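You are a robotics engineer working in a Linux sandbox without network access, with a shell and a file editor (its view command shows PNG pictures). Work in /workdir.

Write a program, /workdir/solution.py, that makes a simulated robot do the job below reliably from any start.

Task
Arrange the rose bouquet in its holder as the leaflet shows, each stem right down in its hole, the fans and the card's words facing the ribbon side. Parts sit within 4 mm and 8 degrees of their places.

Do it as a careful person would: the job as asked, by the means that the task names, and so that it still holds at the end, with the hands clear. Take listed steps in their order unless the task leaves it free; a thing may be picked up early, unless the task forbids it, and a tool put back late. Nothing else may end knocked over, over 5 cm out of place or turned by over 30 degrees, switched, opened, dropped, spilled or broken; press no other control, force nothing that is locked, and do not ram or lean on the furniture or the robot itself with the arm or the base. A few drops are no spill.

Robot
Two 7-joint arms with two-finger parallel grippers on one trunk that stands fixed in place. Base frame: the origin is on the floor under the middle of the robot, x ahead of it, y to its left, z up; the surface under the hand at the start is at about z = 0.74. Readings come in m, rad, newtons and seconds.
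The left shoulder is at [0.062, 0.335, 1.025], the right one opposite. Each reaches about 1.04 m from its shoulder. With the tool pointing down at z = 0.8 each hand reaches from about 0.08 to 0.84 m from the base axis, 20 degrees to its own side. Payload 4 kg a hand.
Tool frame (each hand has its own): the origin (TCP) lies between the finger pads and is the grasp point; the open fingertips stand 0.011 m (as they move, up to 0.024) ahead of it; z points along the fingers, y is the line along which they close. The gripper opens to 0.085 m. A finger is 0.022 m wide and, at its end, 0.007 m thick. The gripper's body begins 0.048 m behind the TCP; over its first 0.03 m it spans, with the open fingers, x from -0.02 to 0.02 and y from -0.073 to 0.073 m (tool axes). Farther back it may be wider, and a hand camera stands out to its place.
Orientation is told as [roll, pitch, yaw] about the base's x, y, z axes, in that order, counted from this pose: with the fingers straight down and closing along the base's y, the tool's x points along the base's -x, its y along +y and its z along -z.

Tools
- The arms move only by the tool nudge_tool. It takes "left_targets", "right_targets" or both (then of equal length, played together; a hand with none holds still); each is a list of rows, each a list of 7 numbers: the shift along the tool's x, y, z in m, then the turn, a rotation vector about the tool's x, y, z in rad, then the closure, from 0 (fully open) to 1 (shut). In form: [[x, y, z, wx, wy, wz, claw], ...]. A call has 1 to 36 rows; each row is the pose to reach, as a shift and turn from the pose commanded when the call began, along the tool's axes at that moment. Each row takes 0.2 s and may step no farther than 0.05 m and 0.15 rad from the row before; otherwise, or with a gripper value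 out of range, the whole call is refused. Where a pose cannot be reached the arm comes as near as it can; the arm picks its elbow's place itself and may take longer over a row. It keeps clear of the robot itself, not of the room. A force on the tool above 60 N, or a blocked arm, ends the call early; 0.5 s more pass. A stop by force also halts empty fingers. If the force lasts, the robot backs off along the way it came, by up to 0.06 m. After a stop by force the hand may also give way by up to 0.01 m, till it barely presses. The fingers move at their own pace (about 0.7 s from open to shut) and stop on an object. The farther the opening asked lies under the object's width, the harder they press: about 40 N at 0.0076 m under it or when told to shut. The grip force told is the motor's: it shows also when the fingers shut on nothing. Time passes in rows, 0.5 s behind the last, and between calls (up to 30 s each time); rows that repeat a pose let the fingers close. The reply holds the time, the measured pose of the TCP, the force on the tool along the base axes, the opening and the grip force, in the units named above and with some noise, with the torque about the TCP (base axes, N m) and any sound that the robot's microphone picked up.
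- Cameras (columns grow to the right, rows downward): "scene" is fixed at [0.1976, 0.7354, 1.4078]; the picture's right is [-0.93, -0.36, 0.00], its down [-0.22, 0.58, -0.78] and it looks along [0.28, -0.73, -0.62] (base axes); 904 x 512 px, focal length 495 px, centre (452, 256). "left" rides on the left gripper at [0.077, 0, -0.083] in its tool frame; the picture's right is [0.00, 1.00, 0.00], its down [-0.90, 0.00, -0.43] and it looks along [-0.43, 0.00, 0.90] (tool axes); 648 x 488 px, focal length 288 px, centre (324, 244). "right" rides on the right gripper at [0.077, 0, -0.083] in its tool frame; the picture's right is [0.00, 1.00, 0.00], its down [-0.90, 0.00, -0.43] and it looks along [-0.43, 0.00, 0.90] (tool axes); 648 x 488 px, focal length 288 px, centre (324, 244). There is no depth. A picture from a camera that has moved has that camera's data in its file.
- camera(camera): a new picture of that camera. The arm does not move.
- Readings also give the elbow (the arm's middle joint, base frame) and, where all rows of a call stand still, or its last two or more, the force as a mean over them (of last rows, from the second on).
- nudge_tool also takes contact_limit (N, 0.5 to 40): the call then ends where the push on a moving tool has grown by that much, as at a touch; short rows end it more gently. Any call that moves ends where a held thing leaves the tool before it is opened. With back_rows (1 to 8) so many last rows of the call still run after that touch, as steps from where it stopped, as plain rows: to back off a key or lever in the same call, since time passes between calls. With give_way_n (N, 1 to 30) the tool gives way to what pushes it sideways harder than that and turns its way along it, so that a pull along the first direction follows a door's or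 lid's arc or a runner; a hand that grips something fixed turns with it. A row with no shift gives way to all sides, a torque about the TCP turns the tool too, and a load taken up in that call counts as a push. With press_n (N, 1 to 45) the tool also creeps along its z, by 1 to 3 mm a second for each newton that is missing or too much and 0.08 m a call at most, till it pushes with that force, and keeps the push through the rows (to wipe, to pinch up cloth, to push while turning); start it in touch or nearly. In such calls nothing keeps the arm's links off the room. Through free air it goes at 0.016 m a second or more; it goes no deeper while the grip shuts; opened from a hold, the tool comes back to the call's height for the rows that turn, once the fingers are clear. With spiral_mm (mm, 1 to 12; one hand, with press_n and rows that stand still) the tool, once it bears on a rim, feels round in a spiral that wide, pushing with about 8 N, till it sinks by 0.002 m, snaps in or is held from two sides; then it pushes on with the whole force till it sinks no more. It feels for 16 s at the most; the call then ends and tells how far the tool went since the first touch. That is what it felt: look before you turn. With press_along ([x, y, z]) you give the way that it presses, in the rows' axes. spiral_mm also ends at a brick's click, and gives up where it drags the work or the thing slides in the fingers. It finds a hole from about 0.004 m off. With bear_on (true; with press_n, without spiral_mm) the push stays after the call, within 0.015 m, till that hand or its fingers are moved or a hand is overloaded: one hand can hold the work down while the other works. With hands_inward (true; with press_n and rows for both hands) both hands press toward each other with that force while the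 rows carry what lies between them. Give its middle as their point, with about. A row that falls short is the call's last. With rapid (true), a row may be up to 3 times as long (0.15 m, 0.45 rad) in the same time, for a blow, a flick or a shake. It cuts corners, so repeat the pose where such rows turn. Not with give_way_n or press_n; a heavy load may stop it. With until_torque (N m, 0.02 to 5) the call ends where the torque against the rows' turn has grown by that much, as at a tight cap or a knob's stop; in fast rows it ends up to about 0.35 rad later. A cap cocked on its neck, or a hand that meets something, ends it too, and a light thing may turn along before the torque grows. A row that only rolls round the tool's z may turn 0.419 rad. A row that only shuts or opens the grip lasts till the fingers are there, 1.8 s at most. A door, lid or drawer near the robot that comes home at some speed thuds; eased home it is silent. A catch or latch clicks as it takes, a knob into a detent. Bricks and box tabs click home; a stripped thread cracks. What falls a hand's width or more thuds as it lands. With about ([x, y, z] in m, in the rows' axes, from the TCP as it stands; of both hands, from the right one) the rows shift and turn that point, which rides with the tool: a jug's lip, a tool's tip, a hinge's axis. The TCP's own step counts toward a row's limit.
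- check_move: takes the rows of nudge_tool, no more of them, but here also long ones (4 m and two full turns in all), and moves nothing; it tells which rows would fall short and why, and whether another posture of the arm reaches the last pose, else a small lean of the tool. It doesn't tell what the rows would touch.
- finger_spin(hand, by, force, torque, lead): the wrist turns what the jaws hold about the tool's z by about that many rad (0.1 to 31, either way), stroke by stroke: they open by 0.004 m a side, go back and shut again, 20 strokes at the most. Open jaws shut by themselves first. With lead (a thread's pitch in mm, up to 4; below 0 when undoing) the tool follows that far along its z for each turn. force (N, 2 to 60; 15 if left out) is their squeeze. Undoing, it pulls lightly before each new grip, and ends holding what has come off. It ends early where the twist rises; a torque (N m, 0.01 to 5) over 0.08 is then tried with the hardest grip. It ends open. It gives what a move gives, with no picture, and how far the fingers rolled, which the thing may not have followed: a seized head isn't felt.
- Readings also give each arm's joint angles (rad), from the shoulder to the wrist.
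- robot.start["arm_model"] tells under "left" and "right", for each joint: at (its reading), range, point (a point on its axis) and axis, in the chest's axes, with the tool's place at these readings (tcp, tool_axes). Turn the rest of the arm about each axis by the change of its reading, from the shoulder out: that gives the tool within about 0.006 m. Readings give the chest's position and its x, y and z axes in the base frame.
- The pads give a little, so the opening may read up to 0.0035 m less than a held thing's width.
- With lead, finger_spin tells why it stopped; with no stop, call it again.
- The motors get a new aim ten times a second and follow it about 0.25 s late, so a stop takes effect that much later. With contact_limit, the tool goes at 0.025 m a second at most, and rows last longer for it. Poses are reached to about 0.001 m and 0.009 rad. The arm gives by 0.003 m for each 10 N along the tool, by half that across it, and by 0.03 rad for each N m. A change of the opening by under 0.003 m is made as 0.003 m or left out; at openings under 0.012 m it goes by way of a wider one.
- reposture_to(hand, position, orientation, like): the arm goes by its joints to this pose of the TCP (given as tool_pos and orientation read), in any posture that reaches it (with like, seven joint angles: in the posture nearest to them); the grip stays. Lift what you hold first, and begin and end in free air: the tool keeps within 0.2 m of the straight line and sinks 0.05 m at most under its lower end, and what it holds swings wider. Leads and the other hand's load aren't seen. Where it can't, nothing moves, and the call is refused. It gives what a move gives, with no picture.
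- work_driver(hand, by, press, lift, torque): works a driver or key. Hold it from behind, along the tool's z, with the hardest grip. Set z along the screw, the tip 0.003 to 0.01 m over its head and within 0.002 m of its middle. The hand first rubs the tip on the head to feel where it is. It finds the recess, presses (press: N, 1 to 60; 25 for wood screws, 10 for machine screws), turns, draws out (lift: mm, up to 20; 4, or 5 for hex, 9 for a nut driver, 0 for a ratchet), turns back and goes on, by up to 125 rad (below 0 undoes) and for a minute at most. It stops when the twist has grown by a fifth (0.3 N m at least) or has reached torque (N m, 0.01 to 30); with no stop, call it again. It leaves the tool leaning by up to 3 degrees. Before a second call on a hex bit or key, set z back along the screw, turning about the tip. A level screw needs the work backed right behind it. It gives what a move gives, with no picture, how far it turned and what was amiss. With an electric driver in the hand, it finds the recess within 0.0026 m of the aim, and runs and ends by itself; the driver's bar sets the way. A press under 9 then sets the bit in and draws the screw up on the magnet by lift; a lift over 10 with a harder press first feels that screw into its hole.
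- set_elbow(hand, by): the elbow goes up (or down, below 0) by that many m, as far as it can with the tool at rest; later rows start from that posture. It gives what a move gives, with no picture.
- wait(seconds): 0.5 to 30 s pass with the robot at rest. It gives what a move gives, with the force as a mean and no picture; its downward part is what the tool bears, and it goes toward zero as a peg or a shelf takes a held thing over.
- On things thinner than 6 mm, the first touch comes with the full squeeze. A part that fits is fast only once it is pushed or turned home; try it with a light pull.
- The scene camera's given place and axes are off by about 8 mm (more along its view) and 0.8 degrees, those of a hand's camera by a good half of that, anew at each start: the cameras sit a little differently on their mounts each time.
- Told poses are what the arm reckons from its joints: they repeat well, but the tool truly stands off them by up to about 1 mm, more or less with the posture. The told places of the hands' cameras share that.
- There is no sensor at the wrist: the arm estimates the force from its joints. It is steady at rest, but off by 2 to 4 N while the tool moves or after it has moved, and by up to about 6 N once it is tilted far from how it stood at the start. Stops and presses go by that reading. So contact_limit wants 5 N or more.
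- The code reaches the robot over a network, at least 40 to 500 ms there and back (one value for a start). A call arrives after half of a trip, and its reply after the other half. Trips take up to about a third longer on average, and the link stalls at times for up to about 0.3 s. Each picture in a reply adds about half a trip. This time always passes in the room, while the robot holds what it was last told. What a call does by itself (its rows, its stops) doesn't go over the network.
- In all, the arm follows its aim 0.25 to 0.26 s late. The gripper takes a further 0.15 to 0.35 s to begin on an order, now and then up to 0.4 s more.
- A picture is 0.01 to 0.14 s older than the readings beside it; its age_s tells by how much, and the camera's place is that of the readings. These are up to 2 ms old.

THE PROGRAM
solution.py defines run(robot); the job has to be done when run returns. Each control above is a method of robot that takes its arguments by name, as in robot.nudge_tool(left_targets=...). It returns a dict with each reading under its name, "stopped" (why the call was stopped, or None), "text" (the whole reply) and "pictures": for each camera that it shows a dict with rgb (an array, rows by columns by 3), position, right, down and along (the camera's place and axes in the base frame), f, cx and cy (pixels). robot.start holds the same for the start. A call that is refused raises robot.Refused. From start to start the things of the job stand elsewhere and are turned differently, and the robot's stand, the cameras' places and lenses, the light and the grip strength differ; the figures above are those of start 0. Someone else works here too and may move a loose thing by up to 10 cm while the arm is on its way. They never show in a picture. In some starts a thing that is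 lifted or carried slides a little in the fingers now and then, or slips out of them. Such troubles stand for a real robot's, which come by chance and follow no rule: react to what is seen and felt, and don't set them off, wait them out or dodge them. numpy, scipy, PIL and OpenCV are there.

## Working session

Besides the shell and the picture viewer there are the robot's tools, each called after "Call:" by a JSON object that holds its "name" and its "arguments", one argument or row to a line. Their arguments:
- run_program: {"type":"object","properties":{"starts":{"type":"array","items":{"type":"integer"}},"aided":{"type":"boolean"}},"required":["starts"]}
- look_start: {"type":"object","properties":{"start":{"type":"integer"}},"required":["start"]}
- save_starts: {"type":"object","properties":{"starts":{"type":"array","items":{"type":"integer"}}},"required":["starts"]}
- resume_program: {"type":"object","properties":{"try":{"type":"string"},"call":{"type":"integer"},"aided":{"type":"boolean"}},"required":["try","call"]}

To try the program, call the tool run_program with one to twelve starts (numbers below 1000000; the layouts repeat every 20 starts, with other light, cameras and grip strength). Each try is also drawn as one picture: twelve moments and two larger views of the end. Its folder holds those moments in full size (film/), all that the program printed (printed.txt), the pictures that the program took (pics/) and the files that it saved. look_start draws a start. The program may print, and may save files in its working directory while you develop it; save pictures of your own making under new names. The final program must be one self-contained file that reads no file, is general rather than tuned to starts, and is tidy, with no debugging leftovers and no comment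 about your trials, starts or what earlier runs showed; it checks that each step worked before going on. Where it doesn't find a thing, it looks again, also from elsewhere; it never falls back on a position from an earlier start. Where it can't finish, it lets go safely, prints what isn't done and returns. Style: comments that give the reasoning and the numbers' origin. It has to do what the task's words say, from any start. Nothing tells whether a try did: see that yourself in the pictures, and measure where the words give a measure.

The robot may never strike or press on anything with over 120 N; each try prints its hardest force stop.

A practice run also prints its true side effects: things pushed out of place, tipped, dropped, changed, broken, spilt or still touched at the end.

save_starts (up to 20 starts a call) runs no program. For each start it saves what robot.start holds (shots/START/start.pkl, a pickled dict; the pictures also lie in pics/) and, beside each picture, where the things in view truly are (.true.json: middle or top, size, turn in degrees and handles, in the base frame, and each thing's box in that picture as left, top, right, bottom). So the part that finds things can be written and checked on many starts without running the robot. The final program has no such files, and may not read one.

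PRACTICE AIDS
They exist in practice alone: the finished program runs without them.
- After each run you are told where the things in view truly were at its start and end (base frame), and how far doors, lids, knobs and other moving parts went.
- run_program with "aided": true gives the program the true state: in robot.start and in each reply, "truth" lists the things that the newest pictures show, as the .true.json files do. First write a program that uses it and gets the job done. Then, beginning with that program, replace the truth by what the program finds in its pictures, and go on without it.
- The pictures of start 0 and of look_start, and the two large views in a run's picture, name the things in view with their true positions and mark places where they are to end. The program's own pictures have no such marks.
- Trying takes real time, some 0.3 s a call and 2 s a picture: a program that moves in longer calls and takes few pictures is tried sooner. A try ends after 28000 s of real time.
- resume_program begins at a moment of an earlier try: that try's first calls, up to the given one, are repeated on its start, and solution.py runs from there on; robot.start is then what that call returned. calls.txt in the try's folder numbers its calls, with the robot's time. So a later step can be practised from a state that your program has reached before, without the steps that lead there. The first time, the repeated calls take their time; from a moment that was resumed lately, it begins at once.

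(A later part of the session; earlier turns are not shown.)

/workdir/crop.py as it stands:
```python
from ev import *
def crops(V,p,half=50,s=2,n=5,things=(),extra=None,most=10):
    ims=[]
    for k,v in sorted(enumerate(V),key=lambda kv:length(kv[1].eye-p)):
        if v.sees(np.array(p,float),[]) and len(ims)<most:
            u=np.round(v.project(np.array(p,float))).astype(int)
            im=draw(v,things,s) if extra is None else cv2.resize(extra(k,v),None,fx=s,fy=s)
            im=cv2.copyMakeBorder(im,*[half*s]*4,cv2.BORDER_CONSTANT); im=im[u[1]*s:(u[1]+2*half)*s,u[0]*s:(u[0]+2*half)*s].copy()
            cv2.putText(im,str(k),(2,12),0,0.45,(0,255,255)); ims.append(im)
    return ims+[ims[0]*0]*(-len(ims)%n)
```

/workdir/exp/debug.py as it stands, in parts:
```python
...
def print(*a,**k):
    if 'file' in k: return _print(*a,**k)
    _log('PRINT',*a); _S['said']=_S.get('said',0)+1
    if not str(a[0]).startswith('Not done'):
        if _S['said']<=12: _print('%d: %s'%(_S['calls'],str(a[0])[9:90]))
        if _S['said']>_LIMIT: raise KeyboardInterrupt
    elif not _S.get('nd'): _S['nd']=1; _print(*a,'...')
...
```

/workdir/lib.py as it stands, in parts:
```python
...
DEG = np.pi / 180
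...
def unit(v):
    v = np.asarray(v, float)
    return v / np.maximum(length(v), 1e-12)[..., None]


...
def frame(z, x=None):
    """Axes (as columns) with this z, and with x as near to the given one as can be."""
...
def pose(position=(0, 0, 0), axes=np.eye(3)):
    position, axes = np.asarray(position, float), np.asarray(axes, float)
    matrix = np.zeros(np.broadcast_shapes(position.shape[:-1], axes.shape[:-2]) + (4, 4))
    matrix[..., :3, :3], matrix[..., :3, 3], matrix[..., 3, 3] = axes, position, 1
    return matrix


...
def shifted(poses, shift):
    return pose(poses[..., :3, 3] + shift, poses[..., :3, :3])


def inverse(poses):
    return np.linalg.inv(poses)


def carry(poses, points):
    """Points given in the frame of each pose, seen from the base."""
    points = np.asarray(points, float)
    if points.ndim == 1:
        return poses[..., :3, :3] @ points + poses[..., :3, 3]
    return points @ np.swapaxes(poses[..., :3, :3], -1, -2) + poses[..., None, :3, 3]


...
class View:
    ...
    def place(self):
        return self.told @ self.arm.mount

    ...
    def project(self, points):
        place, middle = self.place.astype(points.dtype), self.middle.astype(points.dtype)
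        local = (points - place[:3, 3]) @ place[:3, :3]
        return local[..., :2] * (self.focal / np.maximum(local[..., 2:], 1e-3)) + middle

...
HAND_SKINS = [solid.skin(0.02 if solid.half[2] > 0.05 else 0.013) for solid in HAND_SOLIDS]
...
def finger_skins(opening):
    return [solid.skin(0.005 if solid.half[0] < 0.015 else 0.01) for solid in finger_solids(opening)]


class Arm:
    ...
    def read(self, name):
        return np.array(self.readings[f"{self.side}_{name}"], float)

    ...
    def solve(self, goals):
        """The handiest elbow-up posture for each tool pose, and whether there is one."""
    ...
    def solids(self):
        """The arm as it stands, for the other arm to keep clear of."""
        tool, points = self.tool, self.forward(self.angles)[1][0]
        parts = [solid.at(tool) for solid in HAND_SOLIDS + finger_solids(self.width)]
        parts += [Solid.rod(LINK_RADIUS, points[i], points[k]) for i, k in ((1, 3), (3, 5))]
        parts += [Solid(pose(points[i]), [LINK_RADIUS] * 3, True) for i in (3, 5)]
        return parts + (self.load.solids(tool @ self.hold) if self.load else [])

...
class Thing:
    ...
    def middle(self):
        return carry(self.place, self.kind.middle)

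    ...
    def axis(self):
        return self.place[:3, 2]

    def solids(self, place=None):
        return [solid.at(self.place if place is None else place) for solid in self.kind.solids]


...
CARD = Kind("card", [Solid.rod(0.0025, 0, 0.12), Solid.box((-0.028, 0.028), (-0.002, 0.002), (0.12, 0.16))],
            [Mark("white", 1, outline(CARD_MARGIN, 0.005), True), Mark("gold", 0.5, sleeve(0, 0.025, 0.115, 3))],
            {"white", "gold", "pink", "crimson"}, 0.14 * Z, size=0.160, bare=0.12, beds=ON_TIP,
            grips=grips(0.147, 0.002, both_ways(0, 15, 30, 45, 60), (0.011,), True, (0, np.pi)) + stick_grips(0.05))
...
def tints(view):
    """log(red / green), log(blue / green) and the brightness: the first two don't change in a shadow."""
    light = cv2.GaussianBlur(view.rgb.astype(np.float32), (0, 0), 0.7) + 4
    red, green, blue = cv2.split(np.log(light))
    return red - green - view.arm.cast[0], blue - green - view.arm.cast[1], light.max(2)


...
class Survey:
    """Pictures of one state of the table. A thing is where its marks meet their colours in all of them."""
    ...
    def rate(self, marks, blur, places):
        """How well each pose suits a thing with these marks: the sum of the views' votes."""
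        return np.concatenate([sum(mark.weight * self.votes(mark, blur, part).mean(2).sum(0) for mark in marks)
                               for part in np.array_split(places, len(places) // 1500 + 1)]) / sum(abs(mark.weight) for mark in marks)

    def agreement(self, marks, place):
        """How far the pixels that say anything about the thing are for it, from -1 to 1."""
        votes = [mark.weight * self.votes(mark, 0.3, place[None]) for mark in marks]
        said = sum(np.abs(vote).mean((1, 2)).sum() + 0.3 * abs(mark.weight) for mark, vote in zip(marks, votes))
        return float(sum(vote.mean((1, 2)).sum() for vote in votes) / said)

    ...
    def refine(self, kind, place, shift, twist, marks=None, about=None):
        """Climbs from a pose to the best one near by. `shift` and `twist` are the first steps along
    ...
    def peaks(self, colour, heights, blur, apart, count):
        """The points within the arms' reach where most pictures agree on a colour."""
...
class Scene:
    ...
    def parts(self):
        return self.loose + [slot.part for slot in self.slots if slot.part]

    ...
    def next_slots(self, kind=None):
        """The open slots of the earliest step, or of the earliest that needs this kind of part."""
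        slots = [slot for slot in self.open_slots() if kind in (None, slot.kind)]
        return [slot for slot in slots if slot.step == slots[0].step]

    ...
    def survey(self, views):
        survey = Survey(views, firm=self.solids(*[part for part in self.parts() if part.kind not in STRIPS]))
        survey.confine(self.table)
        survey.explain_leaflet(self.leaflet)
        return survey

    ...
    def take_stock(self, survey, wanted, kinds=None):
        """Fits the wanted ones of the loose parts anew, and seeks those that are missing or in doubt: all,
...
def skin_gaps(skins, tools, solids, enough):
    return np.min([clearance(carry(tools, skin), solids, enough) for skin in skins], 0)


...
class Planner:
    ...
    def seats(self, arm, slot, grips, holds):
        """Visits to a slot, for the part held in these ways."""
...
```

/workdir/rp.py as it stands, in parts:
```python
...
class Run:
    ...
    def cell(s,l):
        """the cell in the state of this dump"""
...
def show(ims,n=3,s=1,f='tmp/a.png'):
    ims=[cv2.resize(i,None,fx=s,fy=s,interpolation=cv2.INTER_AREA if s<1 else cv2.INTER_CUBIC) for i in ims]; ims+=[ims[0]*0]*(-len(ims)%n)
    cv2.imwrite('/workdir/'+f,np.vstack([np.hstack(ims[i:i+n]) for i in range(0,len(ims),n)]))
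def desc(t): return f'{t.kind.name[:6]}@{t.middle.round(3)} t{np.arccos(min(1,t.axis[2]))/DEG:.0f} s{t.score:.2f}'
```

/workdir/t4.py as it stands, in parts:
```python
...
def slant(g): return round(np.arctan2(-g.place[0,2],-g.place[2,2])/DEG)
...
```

View /workdir/tmp/a.png

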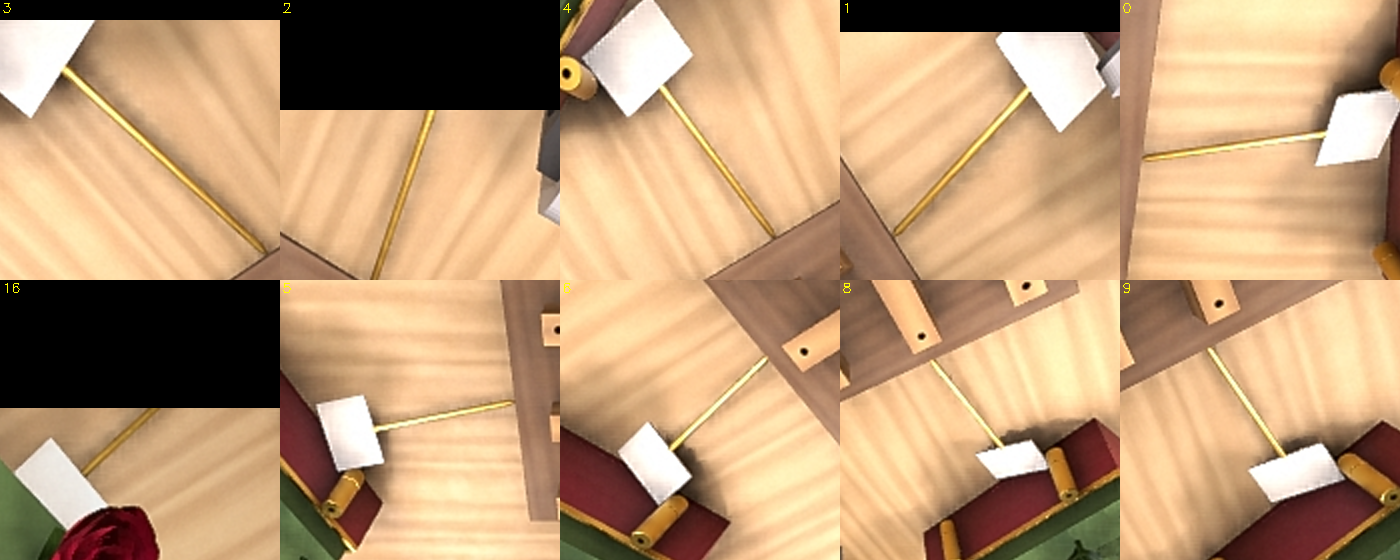

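```bash
cd /workdir; python3 - <<'EOF'
from crop import *
r=Run('023_start113'); l=r.get('stock',1304); c=r.cell(l); V=r.of(l); sc=c.scene
S=sc.survey(V)
import lib
of=Survey.find_fallen
def ff(self,kind):
    spots = self.peaks(kind.marks[0].colour, np.arange(0.743, 0.86, 0.009), 3, 0.015, 14); print(spots.round(3))
    ob=self.best_of
    def b(fits,marks=None):
        for f in fits: 
            if f: print(desc(f),self.rate(kind.marks,1,f.place[None]).round(1),[round(self.agreement([m],f.place),2) for m in kind.marks])
        return ob(fits,marks)
    self.best_of=b
    x=of(self,kind); print('->',x and desc(x)); self.best_of=ob
    return x
Survey.find_fallen=ff
sc.take_stock(S,list(sc.loose))
print([desc(p) for p in sc.loose])
EOF
```

```text
[[ 0.417 -0.072  0.752]
 [ 0.445 -0.072  0.752]
 [ 0.431 -0.065  0.743]
 [ 0.417 -0.058  0.743]
 [ 0.445 -0.058  0.743]
 [ 0.431 -0.072  0.761]
 [ 0.417 -0.072  0.77 ]
 [ 0.424 -0.058  0.761]
 [ 0.424 -0.065  0.788]
 [ 0.445 -0.058  0.761]
 [ 0.403 -0.065  0.743]
 [ 0.445 -0.072  0.77 ]
 [ 0.403 -0.079  0.752]
 [ 0.438 -0.044  0.743]]
card@[ 0.427 -0.068  0.76 ] t127 s0.92 [4.1] [0.92, -0.38]
card@[ 0.428 -0.064  0.747] t70 s0.82 [3.9] [0.82, -0.52]
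card@[ 0.429 -0.065  0.747] t70 s0.93 [4.8] [0.93, -0.41]
card@[ 0.429 -0.065  0.746] t74 s0.94 [4.8] [0.94, -0.31]
card@[ 0.429 -0.065  0.746] t76 s0.95 [4.8] [0.95, -0.19]
card@[ 0.43  -0.068  0.759] t131 s0.90 [4.2] [0.9, -0.45]
card@[ 0.427 -0.068  0.759] t127 s0.93 [4.1] [0.93, -0.44]
card@[ 0.428 -0.068  0.758] t136 s0.89 [4.] [0.89, -0.5]
card@[ 0.431 -0.065  0.755] t130 s0.93 [4.2] [0.93, -0.43]
card@[ 0.43  -0.065  0.758] t136 s0.91 [4.] [0.91, -0.39]
card@[ 0.429 -0.064  0.746] t70 s0.94 [4.9] [0.94, -0.16]
card@[ 0.428 -0.067  0.758] t139 s0.86 [3.8] [0.86, -0.48]
card@[ 0.427 -0.064  0.748] t74 s0.92 [4.6] [0.92, -0.38]
card@[ 0.434 -0.058  0.757] t142 s0.79 [2.7] [0.79, -0.72]
-> None
['fan@[0.582 0.247 0.878] t2 s0.91', 'fan@[0.567 0.364 0.878] t1 s0.92']
```

```bash
cd /workdir; python3 - <<'EOF'
from crop import *
r=Run('023_start113'); l=r.get('stock',1304); c=r.cell(l); V=r.of(l); sc=c.scene
S=sc.survey(V)
g=lambda k,v: cv2.cvtColor(S.maps[k]['gold'],cv2.COLOR_GRAY2BGR)
a=crops(V,[0.434,-0.121,0.748],half=70,s=2,n=5,extra=g)
show(a,n=5)
# true pose guess
mid=np.array([0.429,-0.065,0.752]); ax=unit(mid-np.array([0.434,-0.121,0.748]))
P=pose(np.array([0.434,-0.121,0.748])-0.08*ax,frame(ax,np.cross(Z,ax)))
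f=S.refine(CARD,P,0.002,0.02); print(desc(f),S.rate(CARD.marks,1,f.place[None]),[S.agreement([m],f.place) for m in CARD.marks], f.place)
for k in (3,4,1,0,5,6,8):
    v=V[k]; u=v.project(carry(f.place,np.outer([0.04,0.06,0.08],Z))).round().astype(int); t=tints(v)
    print(k,[v.rgb[y,x] for x,y in u],[np.round([t[0][y,x],t[1][y,x]],2) for x,y in u], v.rgb[u[1][1]+8,u[1][0]+12])
EOF
```

```text
card@[ 0.427 -0.065  0.752] t86 s0.85 [5.4175] [0.8520068526268005, 0.4343239665031433] [[-0.983   0.1255 -0.1344  0.4457]
 [-0.1416 -0.0508  0.9886 -0.2031]
 [ 0.1172  0.9908  0.0677  0.7423]
 [ 0.      0.      0.      1.    ]]
3 [array([255, 204, 112], dtype=uint8), array([255, 211, 113], dtype=uint8), array([255, 255, 161], dtype=uint8)] [array([ 0.18, -0.6 ], dtype=float32), array([ 0.13, -0.58], dtype=float32), array([ 0.02, -0.45], dtype=float32)] [143 101  48]
4 [array([255, 206, 118], dtype=uint8), array([255, 236, 136], dtype=uint8), array([255, 255, 167], dtype=uint8)] [array([ 0.18, -0.57], dtype=float32), array([ 0.1 , -0.56], dtype=float32), array([ 0.01, -0.43], dtype=float32)] [225 178 135]
1 [array([211, 159,  71], dtype=uint8), array([250, 202, 107], dtype=uint8), array([255, 255, 158], dtype=uint8)] [array([ 0.21, -0.67], dtype=float32), array([ 0.14, -0.59], dtype=float32), array([ 0.02, -0.47], dtype=float32)] [245 196 148]
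0 [array([232, 195, 104], dtype=uint8), array([255, 240, 153], dtype=uint8), array([255, 255, 185], dtype=uint8)] [array([ 0.09, -0.52], dtype=float32), array([ 0.02, -0.41], dtype=float32), array([-0.03, -0.29], dtype=float32)] [255 209 159]
5 [array([255, 255, 180], dtype=uint8), array([255, 255, 194], dtype=uint8), array([255, 255, 193], dtype=uint8)] [array([ 0.  , -0.33], dtype=float32), array([-0.01, -0.26], dtype=float32), array([-0.03, -0.23], dtype=float32)] [255 226 177]
6 [array([255, 250, 191], dtype=uint8), array([255, 243, 183], dtype=uint8), array([255, 252, 186], dtype=uint8)] [array([-0.01, -0.22], dtype=float32), array([-0.  , -0.22], dtype=float32), array([-0.02, -0.24], dtype=float32)] [255 223 169]
8 [array([255, 252, 197], dtype=uint8), array([255, 255, 216], dtype=uint8), array([255, 251, 179], dtype=uint8)] [array([-0.02, -0.2 ], dtype=float32), array([-0.02, -0.17], dtype=float32), array([-0.03, -0.27], dtype=float32)] [254 205 155]
```

View /workdir/tmp/a.png

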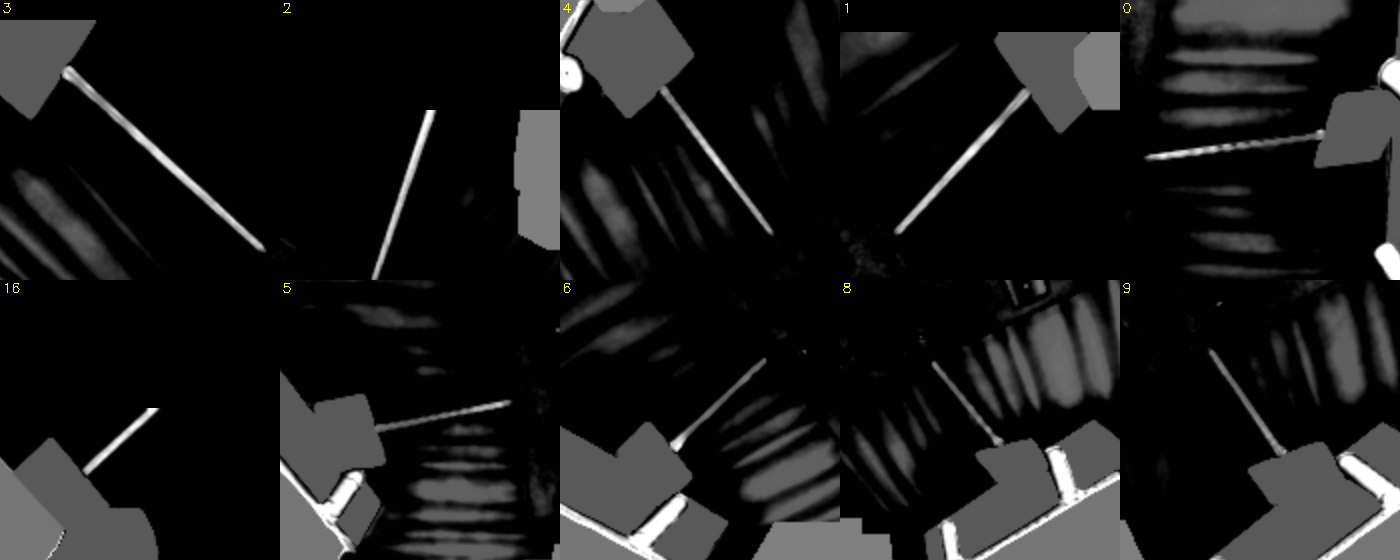

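```bash
cd /workdir; grep -E "< choose|PRINT|< gauge_stem|> seat|let_go|lay_down" runs/023_start111/trace.txt | awk '$1>1180 && $1<2300' | sed 's/   */ /g' | cut -c1-150 | uniq -f2 | head -90
```

```text
1197 2551.9 < choose right card@[ 0.526 -0.259 0.828] t4 s0.90 err[ 0.5 -0.1 -0.2] tt3 slant 0 w0.002 cost 0.1 -> card in hole 3 of the back row [0.3s
1221 2594.4 < gauge_stem tip [ 0.6 0.1 -0. ] tilt [-0.4 -0. ] card@[ 0.437 -0.202 0.95 ] t0 s0.00 err[ 0.7 -0.4 -0.6] tt0 [1.2s]
1221 2594.4 > seat card in hole 3 of the back row goal [0.3768 0.1318 0.794 ]
1232 2623.4 > let_go off [-0.5 -0.1 5.3] mm
1234 2628.3 < choose left fan@[0.525 0.355 0.843] t3 s0.93 slant 0 w0.004 cost 0.4 -> fan in socket 2 [0.4s]
1256 2662.1 < choose left fan@[0.525 0.355 0.843] t3 s0.88 slant 0 w0.004 cost 0.4 -> fan in socket 2 [0.3s]
1281 2707.7 < gauge_stem tip [0. 0.9 0.7] tilt [-0.3 -0.1] fan@[0.522 0.241 1.05 ] t1 s0.00 [1.5s]
1281 2707.7 > seat fan in socket 2 goal [0.4442 0.1604 0.78 ]
1304 2758.0 > let_go off [-2.6 -0.1 -2.8] mm
1306 2762.7 < choose left fan@[0.51 0.466 0.843] t1 s0.83 slant 0 w0.004 cost 2.7 -> fan in the rack [5.5s]
1325 2797.9 < choose left fan@[0.512 0.471 0.843] t2 s0.87 slant 0 w0.004 cost 2.7 -> fan in the rack [5.9s]
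1347 2844.8 < gauge_stem tip [ 1. -0.4 0.8] tilt [0.2 0.6] fan@[0.445 0.395 1.051] t1 s0.00 [2.1s]
1347 2844.8 > seat fan in the rack goal [ 0.3748 -0.1794 0.748 ]
1358 2872.6 > let_go off [-0.1 -1. 1.3] mm
1360 2877.3 < choose right fan@[ 0.375 -0.179 0.843] t0 s1.00 slant 0 w0.004 cost 5.2 -> fan in the rack [6.7s]
1383 2919.4 < choose right fan@[ 0.373 -0.175 0.843] t4 s0.87 slant 0 w0.004 cost 5.2 -> fan in the rack [6.2s]
1408 2967.3 < gauge_stem tip [-0.9 0. -0.2] tilt [ 1.1 -0.2] fan@[ 0.437 -0.209 1.025] t1 s0.00 [1.3s]
1408 2967.3 > seat fan in the rack goal [ 0.4516 -0.1018 0.748 ]
1434 3016.2 > let_go off [-1.4 -2. 3.9] mm
1436 3020.9 < choose right fan@[ 0.452 -0.102 0.843] t0 s1.00 slant 0 w0.004 cost 7.7 -> fan in the rack [6.5s]
1455 3051.1 < choose right fan@[ 0.451 -0.099 0.843] t1 s0.86 slant 0 w0.004 cost 7.7 -> fan in the rack [6.4s]
1479 3099.1 < gauge_stem tip [-0.5 1.2 0.3] tilt [-0.5 -1. ] fan@[ 0.439 -0.208 1.026] t1 s0.00 [1.3s]
1479 3099.1 > seat fan in the rack goal [ 0.3749 -0.1794 0.748 ]
1490 3124.9 > let_go off [-0.1 -0.6 0.8] mm
1492 3129.6 < choose right fan@[ 0.375 -0.179 0.843] t0 s1.00 slant 0 w0.004 cost 10.2 -> fan in the rack [6.5s]
1513 3166.7 < choose right fan@[ 0.381 -0.171 0.842] t7 s0.86 slant 0 w0.004 cost 10.2 -> fan in the rack [6.3s]
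1537 3215.0 < gauge_stem tip [-1.4 1. -0.5] tilt [ 1.4 -1.1] fan@[ 0.437 -0.208 1.024] t2 s0.00 [1.4s]
1537 3215.0 > seat fan in the rack goal [ 0.4509 -0.1025 0.748 ]
1548 3243.4 > let_go off [ 0.5 -0.2 0.7] mm
1550 3248.1 < choose right fan@[ 0.451 -0.102 0.843] t0 s1.00 slant 0 w0.004 cost 12.7 -> fan in the rack [6.3s]
1569 3281.8 < choose right fan@[ 0.449 -0.101 0.843] t2 s0.86 slant 0 w0.004 cost 12.7 -> fan in the rack [6.3s]
1593 3330.4 < gauge_stem tip [-1.1 0.9 -0. ] tilt [ 0.4 -0.9] fan@[ 0.438 -0.209 1.025] t1 s0.00 [1.3s]
1593 3330.4 > seat fan in the rack goal [ 0.3748 -0.1797 0.748 ]
1604 3356.6 > let_go off [0.5 0. 0.7] mm
1606 3361.2 < choose right fan@[ 0.375 -0.18 0.843] t0 s1.00 slant 0 w0.004 cost 15.2 -> fan in the rack [6.2s]
1627 3398.3 < choose right fan@[ 0.381 -0.176 0.843] t5 s0.85 slant 0 w0.004 cost 15.2 -> fan in the rack [6.0s]
1649 3444.9 < gauge_stem tip [-0.3 0.3 0. ] tilt [0.6 0. ] fan@[ 0.437 -0.209 1.025] t1 s0.00 [1.3s]
1649 3444.9 > seat fan in the rack goal [ 0.4509 -0.1024 0.748 ]
1660 3473.7 > let_go off [0.3 0.4 1. ] mm
1662 3478.6 < choose right fan@[ 0.451 -0.102 0.843] t0 s1.00 slant 0 w0.004 cost 17.7 -> fan in the rack [7.1s]
1681 3512.4 < choose right fan@[ 0.451 -0.104 0.843] t2 s0.84 slant 0 w0.004 cost 17.7 -> fan in the rack [6.5s]
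1703 3559.8 < gauge_stem tip [ 0.2 1.2 -9.4] tilt [-1.1 -0.8] fan@[ 0.438 -0.21 1.016] t1 s0.00 [1.4s]
1703 3559.8 > seat fan in the rack goal [ 0.3752 -0.1795 0.748 ]
1726 3603.9 > let_go off [-3.2 0.2 0.6] mm
1728 3608.6 < choose right fan@[ 0.375 -0.179 0.843] t0 s1.00 slant 0 w0.004 cost 20.2 -> fan in the rack [7.1s]
1749 3646.6 < choose right fan@[ 0.379 -0.173 0.843] t5 s0.86 slant 0 w0.004 cost 20.2 -> fan in the rack [6.6s]
1771 3693.9 < gauge_stem tip [-0.5 0.7 0.2] tilt [ 0.8 -1.1] fan@[ 0.437 -0.208 1.026] t1 s0.00 [1.4s]
1771 3693.9 > seat fan in the rack goal [ 0.4516 -0.1018 0.748 ]
1785 3727.4 > let_go off [3.4 0.1 0.9] mm
1787 3732.3 < choose right fan@[ 0.452 -0.102 0.843] t0 s1.00 slant 0 w0.004 cost 22.7 -> fan in the rack [6.6s]
1806 3765.3 < choose right fan@[ 0.449 -0.1 0.843] t2 s0.87 slant 0 w0.004 cost 22.7 -> fan in the rack [6.3s]
1828 3812.6 < gauge_stem tip [ 0.7 0.5 -0.3] tilt [ 0.1 -0.6] fan@[ 0.437 -0.208 1.024] t1 s0.00 [1.4s]
1828 3812.6 > seat fan in the rack goal [ 0.3749 -0.1798 0.748 ]
1842 3843.5 > let_go off [ 3. -0. 0.9] mm
1844 3848.2 < choose right fan@[ 0.375 -0.18 0.843] t0 s1.00 slant 0 w0.004 cost 25.2 -> fan in the rack [6.5s]
1865 3885.5 < choose right fan@[ 0.369 -0.182 0.843] t4 s0.84 slant 0 w0.004 cost 25.2 -> fan in the rack [6.4s]
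1888 3934.8 < gauge_stem tip [ 0.5 1.3 -0.3] tilt [-1.2 -1.3] fan@[ 0.438 -0.207 1.025] t2 s0.00 [1.3s]
1888 3934.8 > seat fan in the rack goal [ 0.4518 -0.102 0.748 ]
1899 3964.3 > let_go off [-0.7 -0.1 0.9] mm
1901 3969.1 < choose right fan@[ 0.452 -0.102 0.843] t0 s1.00 slant 0 w0.004 cost 27.7 -> fan in the rack [6.7s]
1920 3999.8 < choose right fan@[ 0.452 -0.099 0.843] t1 s0.87 slant 0 w0.004 cost 27.7 -> fan in the rack [6.5s]
1942 4047.2 < gauge_stem tip [0.5 0.9 0.4] tilt [ 0.5 -1.2] fan@[ 0.436 -0.207 1.025] t1 s0.00 [1.3s]
1942 4047.2 > seat fan in the rack goal [ 0.3752 -0.1799 0.748 ]
1953 4073.8 > let_go off [-0.5 -0.5 1.1] mm
1955 4078.8 < choose right fan@[ 0.375 -0.18 0.843] t0 s1.00 slant 0 w0.004 cost 30.2 -> fan in the rack [6.4s]
1976 4115.8 < choose right fan@[ 0.373 -0.176 0.843] t3 s0.84 slant 0 w0.004 cost 30.2 -> fan in the rack [6.1s]
1998 4161.9 < gauge_stem tip [ 0.2 0.4 -0.1] tilt [-0.9 -0.5] fan@[ 0.438 -0.207 1.025] t1 s0.00 [1.3s]
1998 4161.9 > seat fan in the rack goal [ 0.4518 -0.1019 0.748 ]
2009 4191.5 > let_go off [0.1 0.2 1.3] mm
2011 4196.2 < choose right fan@[ 0.452 -0.102 0.843] t0 s1.00 slant 0 w0.004 cost 32.7 -> fan in the rack [6.2s]
2030 4229.6 < choose right fan@[ 0.447 -0.106 0.843] t4 s0.86 slant 0 w0.004 cost 32.7 -> fan in the rack [5.8s]
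2052 4276.1 < gauge_stem tip [0.6 1.4 0.4] tilt [-0.8 -1.5] fan@[ 0.439 -0.208 1.026] t2 s0.00 [1.3s]
2052 4276.1 > seat fan in the rack goal [ 0.3751 -0.1798 0.748 ]
2063 4302.0 > let_go off [-0.6 0.3 1. ] mm
2065 4306.9 < choose right fan@[ 0.375 -0.18 0.843] t0 s1.00 slant 0 w0.004 cost 35.2 -> fan in the rack [6.3s]
2086 4343.9 < choose right fan@[ 0.372 -0.176 0.843] t3 s0.85 slant 0 w0.004 cost 35.2 -> fan in the rack [5.9s]
2108 4390.4 < gauge_stem tip [1.2 0.3 0.3] tilt [-0.9 -0.4] fan@[ 0.439 -0.208 1.025] t1 s0.00 [1.2s]
2108 4390.4 > seat fan in the rack goal [ 0.4516 -0.1027 0.748 ]
2119 4418.9 > let_go off [-0.4 0.2 0.9] mm
2121 4423.8 < choose right fan@[ 0.452 -0.103 0.843] t0 s1.00 slant 0 w0.004 cost 37.7 -> fan in the rack [5.9s]
2139 4452.3 < choose right fan@[ 0.45 -0.102 0.843] t1 s0.87 slant 0 w0.004 cost 37.7 -> fan in the rack [5.6s]
2161 4498.3 < gauge_stem tip [ 0.3 0.8 -0. ] tilt [ 0.7 -1.6] fan@[ 0.437 -0.207 1.025] t2 s0.00 [1.2s]
2161 4498.3 > seat fan in the rack goal [ 0.3744 -0.1807 0.748 ]
2173 4526.1 > let_go off [0.1 0.4 7.6] mm
2175 4530.7 < choose right fan@[ 0.374 -0.181 0.843] t0 s1.00 slant 0 w0.004 cost 40.2 -> fan in the rack [5.4s]
2198 4571.7 < choose right fan@[ 0.371 -0.172 0.842] t6 s0.83 slant 0 w0.004 cost 40.2 -> fan in the rack [5.1s]
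2220 4617.7 < gauge_stem tip [-0.4 1. -0.5] tilt [-0.3 -0.7] fan@[ 0.438 -0.209 1.025] t1 s0.00 [1.1s]
2220 4617.7 > seat fan in the rack goal [ 0.4516 -0.1028 0.748 ]
2231 4646.2 > let_go off [0.1 0.7 0.9] mm
2233 4650.9 < choose right fan@[ 0.452 -0.103 0.843] t0 s1.00 slant 0 w0.004 cost 42.7 -> fan in the rack [5.8s]
```

```bash
cd /workdir; cat > tmp/dbg.py <<'EOF'
from crop import *
def why(c,P,slot,arms=None,most=8):
    sc=c.scene
    grips=[g for g in slot.kind.grips if g.final]
    for arm in arms or (c.left,c.right):
        v=P.seats(arm,slot,grips,[inverse(g.place) for g in grips]); print(arm.side,{(slant(g),round(g.place[2,3],3)):round(x.cost,1) for g,x in v.items()})
    goal=sc.goal(slot)
    named=[(p.kind.name+str(p.middle.round(3))+'t%.0f'%(np.arccos(min(1,p.axis[2]))/DEG),p.solids()) for p in sc.parts()]+[('holder',sc.holder.solids()),('leaflet',sc.leaflet.solids())]
    for g in sorted(grips,key=lambda g:g.cost)[:most]:
        tool=goal@g.place
        out=[]
        for nm,so in named:
            a=skin_gaps(finger_skins(g.release),tool[None],so,0.05)[0]; b=skin_gaps(HAND_SKINS,tool[None],so,0.05)[0]
            if a<0.004 or b<0.008: out.append(f'{nm} f{a*1e3:.0f} h{b*1e3:.0f}')
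        print(slant(g),round(g.place[2,3],3),[ (a.side[0],bool(a.solve(tool[None])[1][0]),bool(a.solve(shifted(tool,0.15*Z)[None])[1][0])) for a in (c.left,c.right)],out)
EOF
python3 - <<'EOF'
exec(open('tmp/dbg.py').read())
r=Run('023_start111'); l=r.get('choose',1306); c=r.cell(l); sc=c.scene; P=Planner(c)
slot=sc.next_slots()[0]; print(slot.name,sc.goal(slot)[:3,3], sc.holder.place[:3])
why(c,P,slot)
for s in sc.slots[10:]:
    if s.part: print(s.name,(inverse(sc.goal(s))@s.part.place)[:3,2:].T.round(3))
EOF
```

```text
fan in socket 1 [0.3126 0.1708 0.78  ] [[ 0.9969  0.0787  0.      0.3725]
 [-0.0787  0.9969  0.      0.0908]
 [ 0.     -0.      1.      0.74  ]]
left {}
right {}
0 0.19 [('l', True, True), ('r', True, True)] ['eucalyptus sprig[0.287 0.148 0.904]t5 f-0 h50']
0 0.19 [('l', True, True), ('r', True, True)] ['eucalyptus sprig[0.287 0.148 0.904]t5 f-0 h50']
-15 0.189 [('l', True, True), ('r', True, True)] ['eucalyptus sprig[0.287 0.148 0.904]t5 f-1 h50']
15 0.189 [('l', True, True), ('r', True, False)] ['eucalyptus sprig[0.287 0.148 0.904]t5 f-2 h50']
15 0.189 [('l', True, True), ('r', True, False)] ['eucalyptus sprig[0.287 0.148 0.904]t5 f-2 h50']
-15 0.189 [('l', True, True), ('r', True, True)] ['eucalyptus sprig[0.287 0.148 0.904]t5 f-1 h50']
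-30 0.188 [('l', False, True), ('r', True, True)] ['eucalyptus sprig[0.287 0.148 0.904]t5 f-0 h46']
30 0.188 [('l', True, False), ('r', True, False)] ['eucalyptus sprig[0.287 0.148 0.904]t5 f-1 h50']
red rose in hole 2 of the back row [[-0.025  0.038  0.999]
 [ 0.    -0.     0.   ]]
red rose in hole 4 of the back row [[0.044 0.042 0.998]
 [0.    0.    0.   ]]
eucalyptus sprig in hole 1 of the back row [[0.013 0.08  0.997]
 [0.    0.    0.   ]]
eucalyptus sprig in hole 5 of the back row [[0.065 0.045 0.997]
 [0.    0.    0.   ]]
card in hole 3 of the back row [[ 0.04   0.022  0.999]
 [ 0.    -0.     0.   ]]
fan in socket 2 [[-0. -0.  1.]
 [-0. -0.  0.]]
```

```bash
cd /workdir; python3 - <<'EOF'
exec(open('tmp/dbg.py').read())
import lib
for name,cc,gc,side in (('023_start110',1098,1125,'left'),('023_start112',1710,1736,'right')):
    r=Run(name); l=[x for x in r.all('choose') if x['call']<gc][-1]; c=r.cell(l); sc=c.scene; P=Planner(c); g=r.get('gauge',gc)
    kind=KINDS[g['kind']]; grip=next(x for x in kind.grips if np.allclose(x.place,g['grip']))
    for slot in sc.next_slots():
        print(name,l['call'],slot.name,sc.goal(slot)[:3,3]); why(c,P,slot,most=2)
        for arm in (c.left,c.right):
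          for hold in (g['hold'],g['found']):
            tool=sc.goal(slot)@inverse(hold)
            q,ok=arm.solve(np.array([tool,shifted(tool,0.12*Z),shifted(tool,0.16*Z)])); print(arm.side,slant(grip),ok,q[[0,2]].round(2).tolist(), P.seats(arm,slot,[grip],[hold]).values().__len__())
EOF
grep -E "< choose|PRINT|< gauge_stem|> seat|let_go|lay_down" runs/023_start112/trace.txt | awk '$1>1690' | sed 's/   */ /g' | cut -c1-150 | uniq -f2 | head -30;  grep -E "< choose|PRINT|< gauge_stem|> seat|let_go|lay_down" runs/023_start110/trace.txt | awk '$1>1140' | sed 's/   */ /g' | cut -c1-150 | uniq -f2 | head -30
```

```text
023_start110 1098 fan in socket 1 [0.4838 0.0693 0.78  ]
left {(-30, np.float64(0.188)): np.float64(1.3), (-15, np.float64(0.189)): np.float64(1.2), (15, np.float64(0.189)): np.float64(0.6)}
right {(30, np.float64(0.188)): np.float64(0.6), (15, np.float64(0.189)): np.float64(0.5), (45, np.float64(0.186)): np.float64(0.3)}
0 0.19 [('l', True, True), ('r', True, True)] ['eucalyptus sprig[0.45  0.087 0.904]t1 f1 h50']
0 0.19 [('l', True, True), ('r', True, True)] ['eucalyptus sprig[0.45  0.087 0.904]t1 f1 h50']
left 15 [ True  True False] [[0.67, 0.65, 0.01, 1.22, 0.17, 1.47, 0.73], [0.68, 0.63, 0.04, 0.74, 0.17, 1.94, 0.83]] 1
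left 15 [ True  True False] [[0.66, 0.68, 0.01, 1.16, 0.16, 1.52, 0.75], [0.67, 0.67, 0.05, 0.66, 0.15, 1.94, 0.85]] 0
right 15 [ True  True  True] [[0.61, 0.61, -0.03, 1.29, -0.24, 1.13, -1.96], [0.61, 0.58, -0.02, 0.84, -0.22, 1.61, -2.08]] 1
right 15 [ True  True  True] [[0.59, 0.64, -0.04, 1.24, -0.25, 1.18, -1.95], [0.59, 0.61, -0.04, 0.78, -0.23, 1.65, -2.08]] 1
023_start110 1098 fan in socket 2 [ 0.5034 -0.0609  0.78  ]
left {(-30, np.float64(0.188)): np.float64(1.2), (-15, np.float64(0.189)): np.float64(0.8), (-45, np.float64(0.186)): np.float64(0.5)}
right {(30, np.float64(0.188)): np.float64(1.3), (-15, np.float64(0.189)): np.float64(0.8), (15, np.float64(0.189)): np.float64(1.2)}
0 0.19 [('l', True, True), ('r', True, True)] ['eucalyptus sprig[ 0.479 -0.089  0.904]t2 f1 h50']
0 0.19 [('l', True, True), ('r', True, True)] ['eucalyptus sprig[ 0.479 -0.089  0.904]t2 f1 h50']
left 15 [ True False False] [[0.81, 0.95, 0.02, 0.62, 0.14, 1.78, 0.64], [0.76, 1.22, 0.19, 0.13, 0.0, 1.94, 0.75]] 0
left 15 [ True False False] [[0.79, 1.0, 0.03, 0.52, 0.12, 1.85, 0.67], [0.74, 1.25, 0.2, 0.13, -0.04, 1.94, 0.75]] 0
right 15 [ True  True  True] [[0.37, 0.51, -0.02, 1.47, -0.27, 1.11, -1.69], [0.38, 0.44, -0.02, 1.06, -0.25, 1.58, -1.82]] 1
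right 15 [ True  True  True] [[0.36, 0.54, -0.02, 1.42, -0.28, 1.16, -1.69], [0.36, 0.48, -0.02, 1.01, -0.26, 1.62, -1.82]] 1
023_start112 1709 card in hole 3 of the back row [0.5162 0.1594 0.794 ]
left {(-30, np.float64(0.159)): np.float64(0.1), (-15, np.float64(0.16)): np.float64(0.0), (15, np.float64(0.16)): np.float64(0.1), (0, np.float64(0.16)): np.float64(0.0)}
right {(-45, np.float64(0.157)): np.float64(0.1), (-30, np.float64(0.159)): np.float64(0.1), (-15, np.float64(0.16)): np.float64(0.0)}
0 0.16 [('l', True, True), ('r', True, False)] []
0 0.16 [('l', True, True), ('r', True, False)] []
left -15 [ True  True  True] [[0.61, 0.36, 0.22, 1.77, 0.07, 0.79, -0.57], [0.55, 0.24, 0.13, 1.4, 0.11, 1.28, -0.55]] 1
left -15 [ True  True  True] [[0.54, 0.38, 0.16, 1.71, 0.06, 0.88, -0.55], [0.5, 0.28, 0.1, 1.32, 0.08, 1.37, -0.53]] 1
right -15 [ True  True False] [[0.98, 0.79, 0.17, 0.99, 0.06, 1.17, -0.78], [0.93, 0.83, 0.12, 0.4, 0.09, 1.72, -0.72]] 1
right -15 [ True  True False] [[0.95, 0.82, 0.15, 0.91, 0.03, 1.26, -0.75], [0.89, 0.97, 0.13, 0.13, 0.03, 1.94, -0.7]] 0
1709 3253.3 < choose right card@[ 0.627 -0.26 0.828] t5 s0.86 err[ 0.2 0.4 -0.3] tt4 slant -15 w0.002 cost 0.4 -> card in hole 3 of the back row [0.2s
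1736 3305.6 < gauge_stem tip [ 7.7 0.2 -5.2] tilt [-3. 0.1] card@[ 0.438 -0.218 0.942] t12 s0.00 err[ 0.1 -1.1 -0.1] tt12 [3.4s]
1736 3305.6 PRINT Setback: the card in hole 3 of the back row can't be set in as it is held
1763 3367.4 < gauge_stem tip [ 7.3 0.2 -5.6] tilt [-2.6 0. ] card@[ 0.433 -0.215 0.948] t12 s0.00 err[ 0.3 -0. -0.7] tt12 [4.5s]
1763 3367.4 > seat card in the rack goal [ 0.4031 -0.2618 0.748 ]
1788 3413.4 > let_go off [-1.9 -0.6 0.6] mm
1790 3418.5 < choose right card@[ 0.403 -0.262 0.828] t0 s1.00 err[ 15.1 37.2 -15. ] tt18 slant -15 w0.002 cost 0.4 -> card in hole 3 of the back row 
1809 3446.4 < choose right card@[ 0.397 -0.264 0.828] t5 s0.83 err[ 1.8 -0.8 -0.3] tt4 slant -15 w0.002 cost 0.8 -> card in hole 3 of the back row [0.
1833 3494.0 < gauge_stem tip [-1.3 0.4 -0.7] tilt [0.8 0.1] card@[ 0.44 -0.219 0.947] t16 s0.00 err[ 0.9 -1.6 -1.5] tt16 [2.7s]
1833 3494.0 > seat card in hole 3 of the back row goal [0.5161 0.1595 0.794 ]
1862 3560.3 > let_go off [-3.2 0.1 4.5] mm
1864 3565.3 < choose left fan@[0.642 0.342 0.843] t4 s0.91 slant 0 w0.004 cost 0.4 -> fan in socket 1 [0.4s]
1884 3595.4 < choose left fan@[0.641 0.343 0.843] t4 s0.86 slant 0 w0.004 cost 0.4 -> fan in socket 1 [0.4s]
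1913 3649.3 < gauge_stem tip [4.1 0.1 1.9] tilt [-0.9 -0.2] fan@[0.504 0.193 1.077] t1 s0.00 [1.5s]
1913 3649.3 > seat fan in socket 1 goal [0.4461 0.1863 0.78 ]
1926 3681.4 > let_go off [ 0.2 0.2 -1.5] mm
1928 3686.3 < choose left fan@[0.605 0.45 0.843] t2 s0.82 slant 0 w0.004 cost 1.5 -> fan in socket 2 [0.2s]
1951 3723.9 < choose left fan@[0.604 0.452 0.843] t3 s0.87 slant 0 w0.004 cost 2.7 -> fan in the rack [5.5s]
1970 3760.4 < choose left fan@[0.604 0.452 0.843] t3 s0.87 slant 0 w0.004 cost 2.7 -> fan in the rack [5.3s]
1994 3810.2 < gauge_stem tip [1. 0.3 2.3] tilt [-0.6 -0.7] fan@[0.466 0.242 1.102] t1 s0.00 [1.9s]
1994 3810.2 > seat fan in the rack goal [ 0.4736 -0.1057 0.748 ]
2034 3879.4 > let_go off [-4. 2. 3.6] mm
2036 3884.1 < choose right fan@[ 0.474 -0.106 0.843] t0 s1.00 slant -45 w0.004 cost 2.5 -> fan in socket 2 [0.4s]
2056 3915.9 < choose right fan@[ 0.472 -0.109 0.843] t2 s0.85 slant -45 w0.004 cost 2.2 -> fan in socket 2 [0.2s]
2078 3956.4 PRINT Setback: the stem of the fan is not to be seen in the hand
2090 3974.4 < gauge_stem tip [11.6 1.7 -0.8] tilt [-2.7 -0.4] fan@[ 0.467 -0.232 1.032] t42 s0.00 [1.3s]
2090 3974.4 > seat fan in socket 2 goal [0.5787 0.2012 0.78 ]
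2103 4007.2 > let_go off [-0.4 0.4 -3. ] mm
1151 2086.1 PRINT Setback: the fan is no longer in the left hand
1215 2153.6 < choose left fan@[0.55 0.331 0.843] t2 s0.90 slant 15 w0.004 cost 1.2 -> fan in socket 1 [1.2s]
1237 2192.9 < choose left fan@[0.549 0.329 0.843] t2 s0.87 slant 0 w0.004 cost 0.5 -> fan in socket 1 [0.4s]
1263 2238.8 < gauge_stem tip [ 2.8 -0.1 -0.1] tilt [-2.8 0.1] fan@[0.495 0.241 1.025] t3 s0.00 [1.3s]
1263 2238.8 > seat fan in socket 1 goal [0.484 0.0689 0.78 ]
1279 2275.9 > let_go off [ 2.8 0.6 -1.5] mm
1281 2280.8 < choose left fan@[0.427 0.207 0.755] t96 s0.90 slant 0 w0.0047 cost 5.7 -> fan in the rack [21.9s]
1301 2335.8 < choose None [12.4s]
1301 2335.8 < choose None [14.4s]
1301 2335.8 PRINT Setback: no part for the fan in socket 2 can be gripped
1362 2427.8 < choose left fan@[0.427 0.207 0.754] t95 s0.94 slant 0 w0.0047 cost 5.4 -> fan in the rack [21.8s]
1380 2481.8 < choose left fan@[0.427 0.206 0.75 ] t94 s0.93 slant 0 w0.0047 cost 5.4 -> fan in the rack [12.3s]
1394 2526.0 > seat fan in the rack goal [ 0.5801 -0.2156 0.748 ]
1403 2551.8 > let_go off [0.3 0.1 0.6] mm
1405 2556.7 < choose right fan@[ 0.58 -0.216 0.843] t0 s1.00 slant 0 w0.004 cost 0.6 -> fan in socket 2 [0.3s]
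1424 2587.4 < choose right fan@[ 0.587 -0.213 0.843] t4 s0.86 slant 0 w0.004 cost 0.7 -> fan in socket 2 [0.3s]
1449 2635.7 < gauge_stem tip [-1.9 1.2 -0.3] tilt [ 0.9 -1.7] fan@[ 0.451 -0.256 1.025] t2 s0.00 [1.4s]
1449 2635.7 > seat fan in socket 2 goal [ 0.5017 -0.0618 0.78 ]
1462 2671.0 > let_go off [ 0. 0.1 -4.4] mm
```

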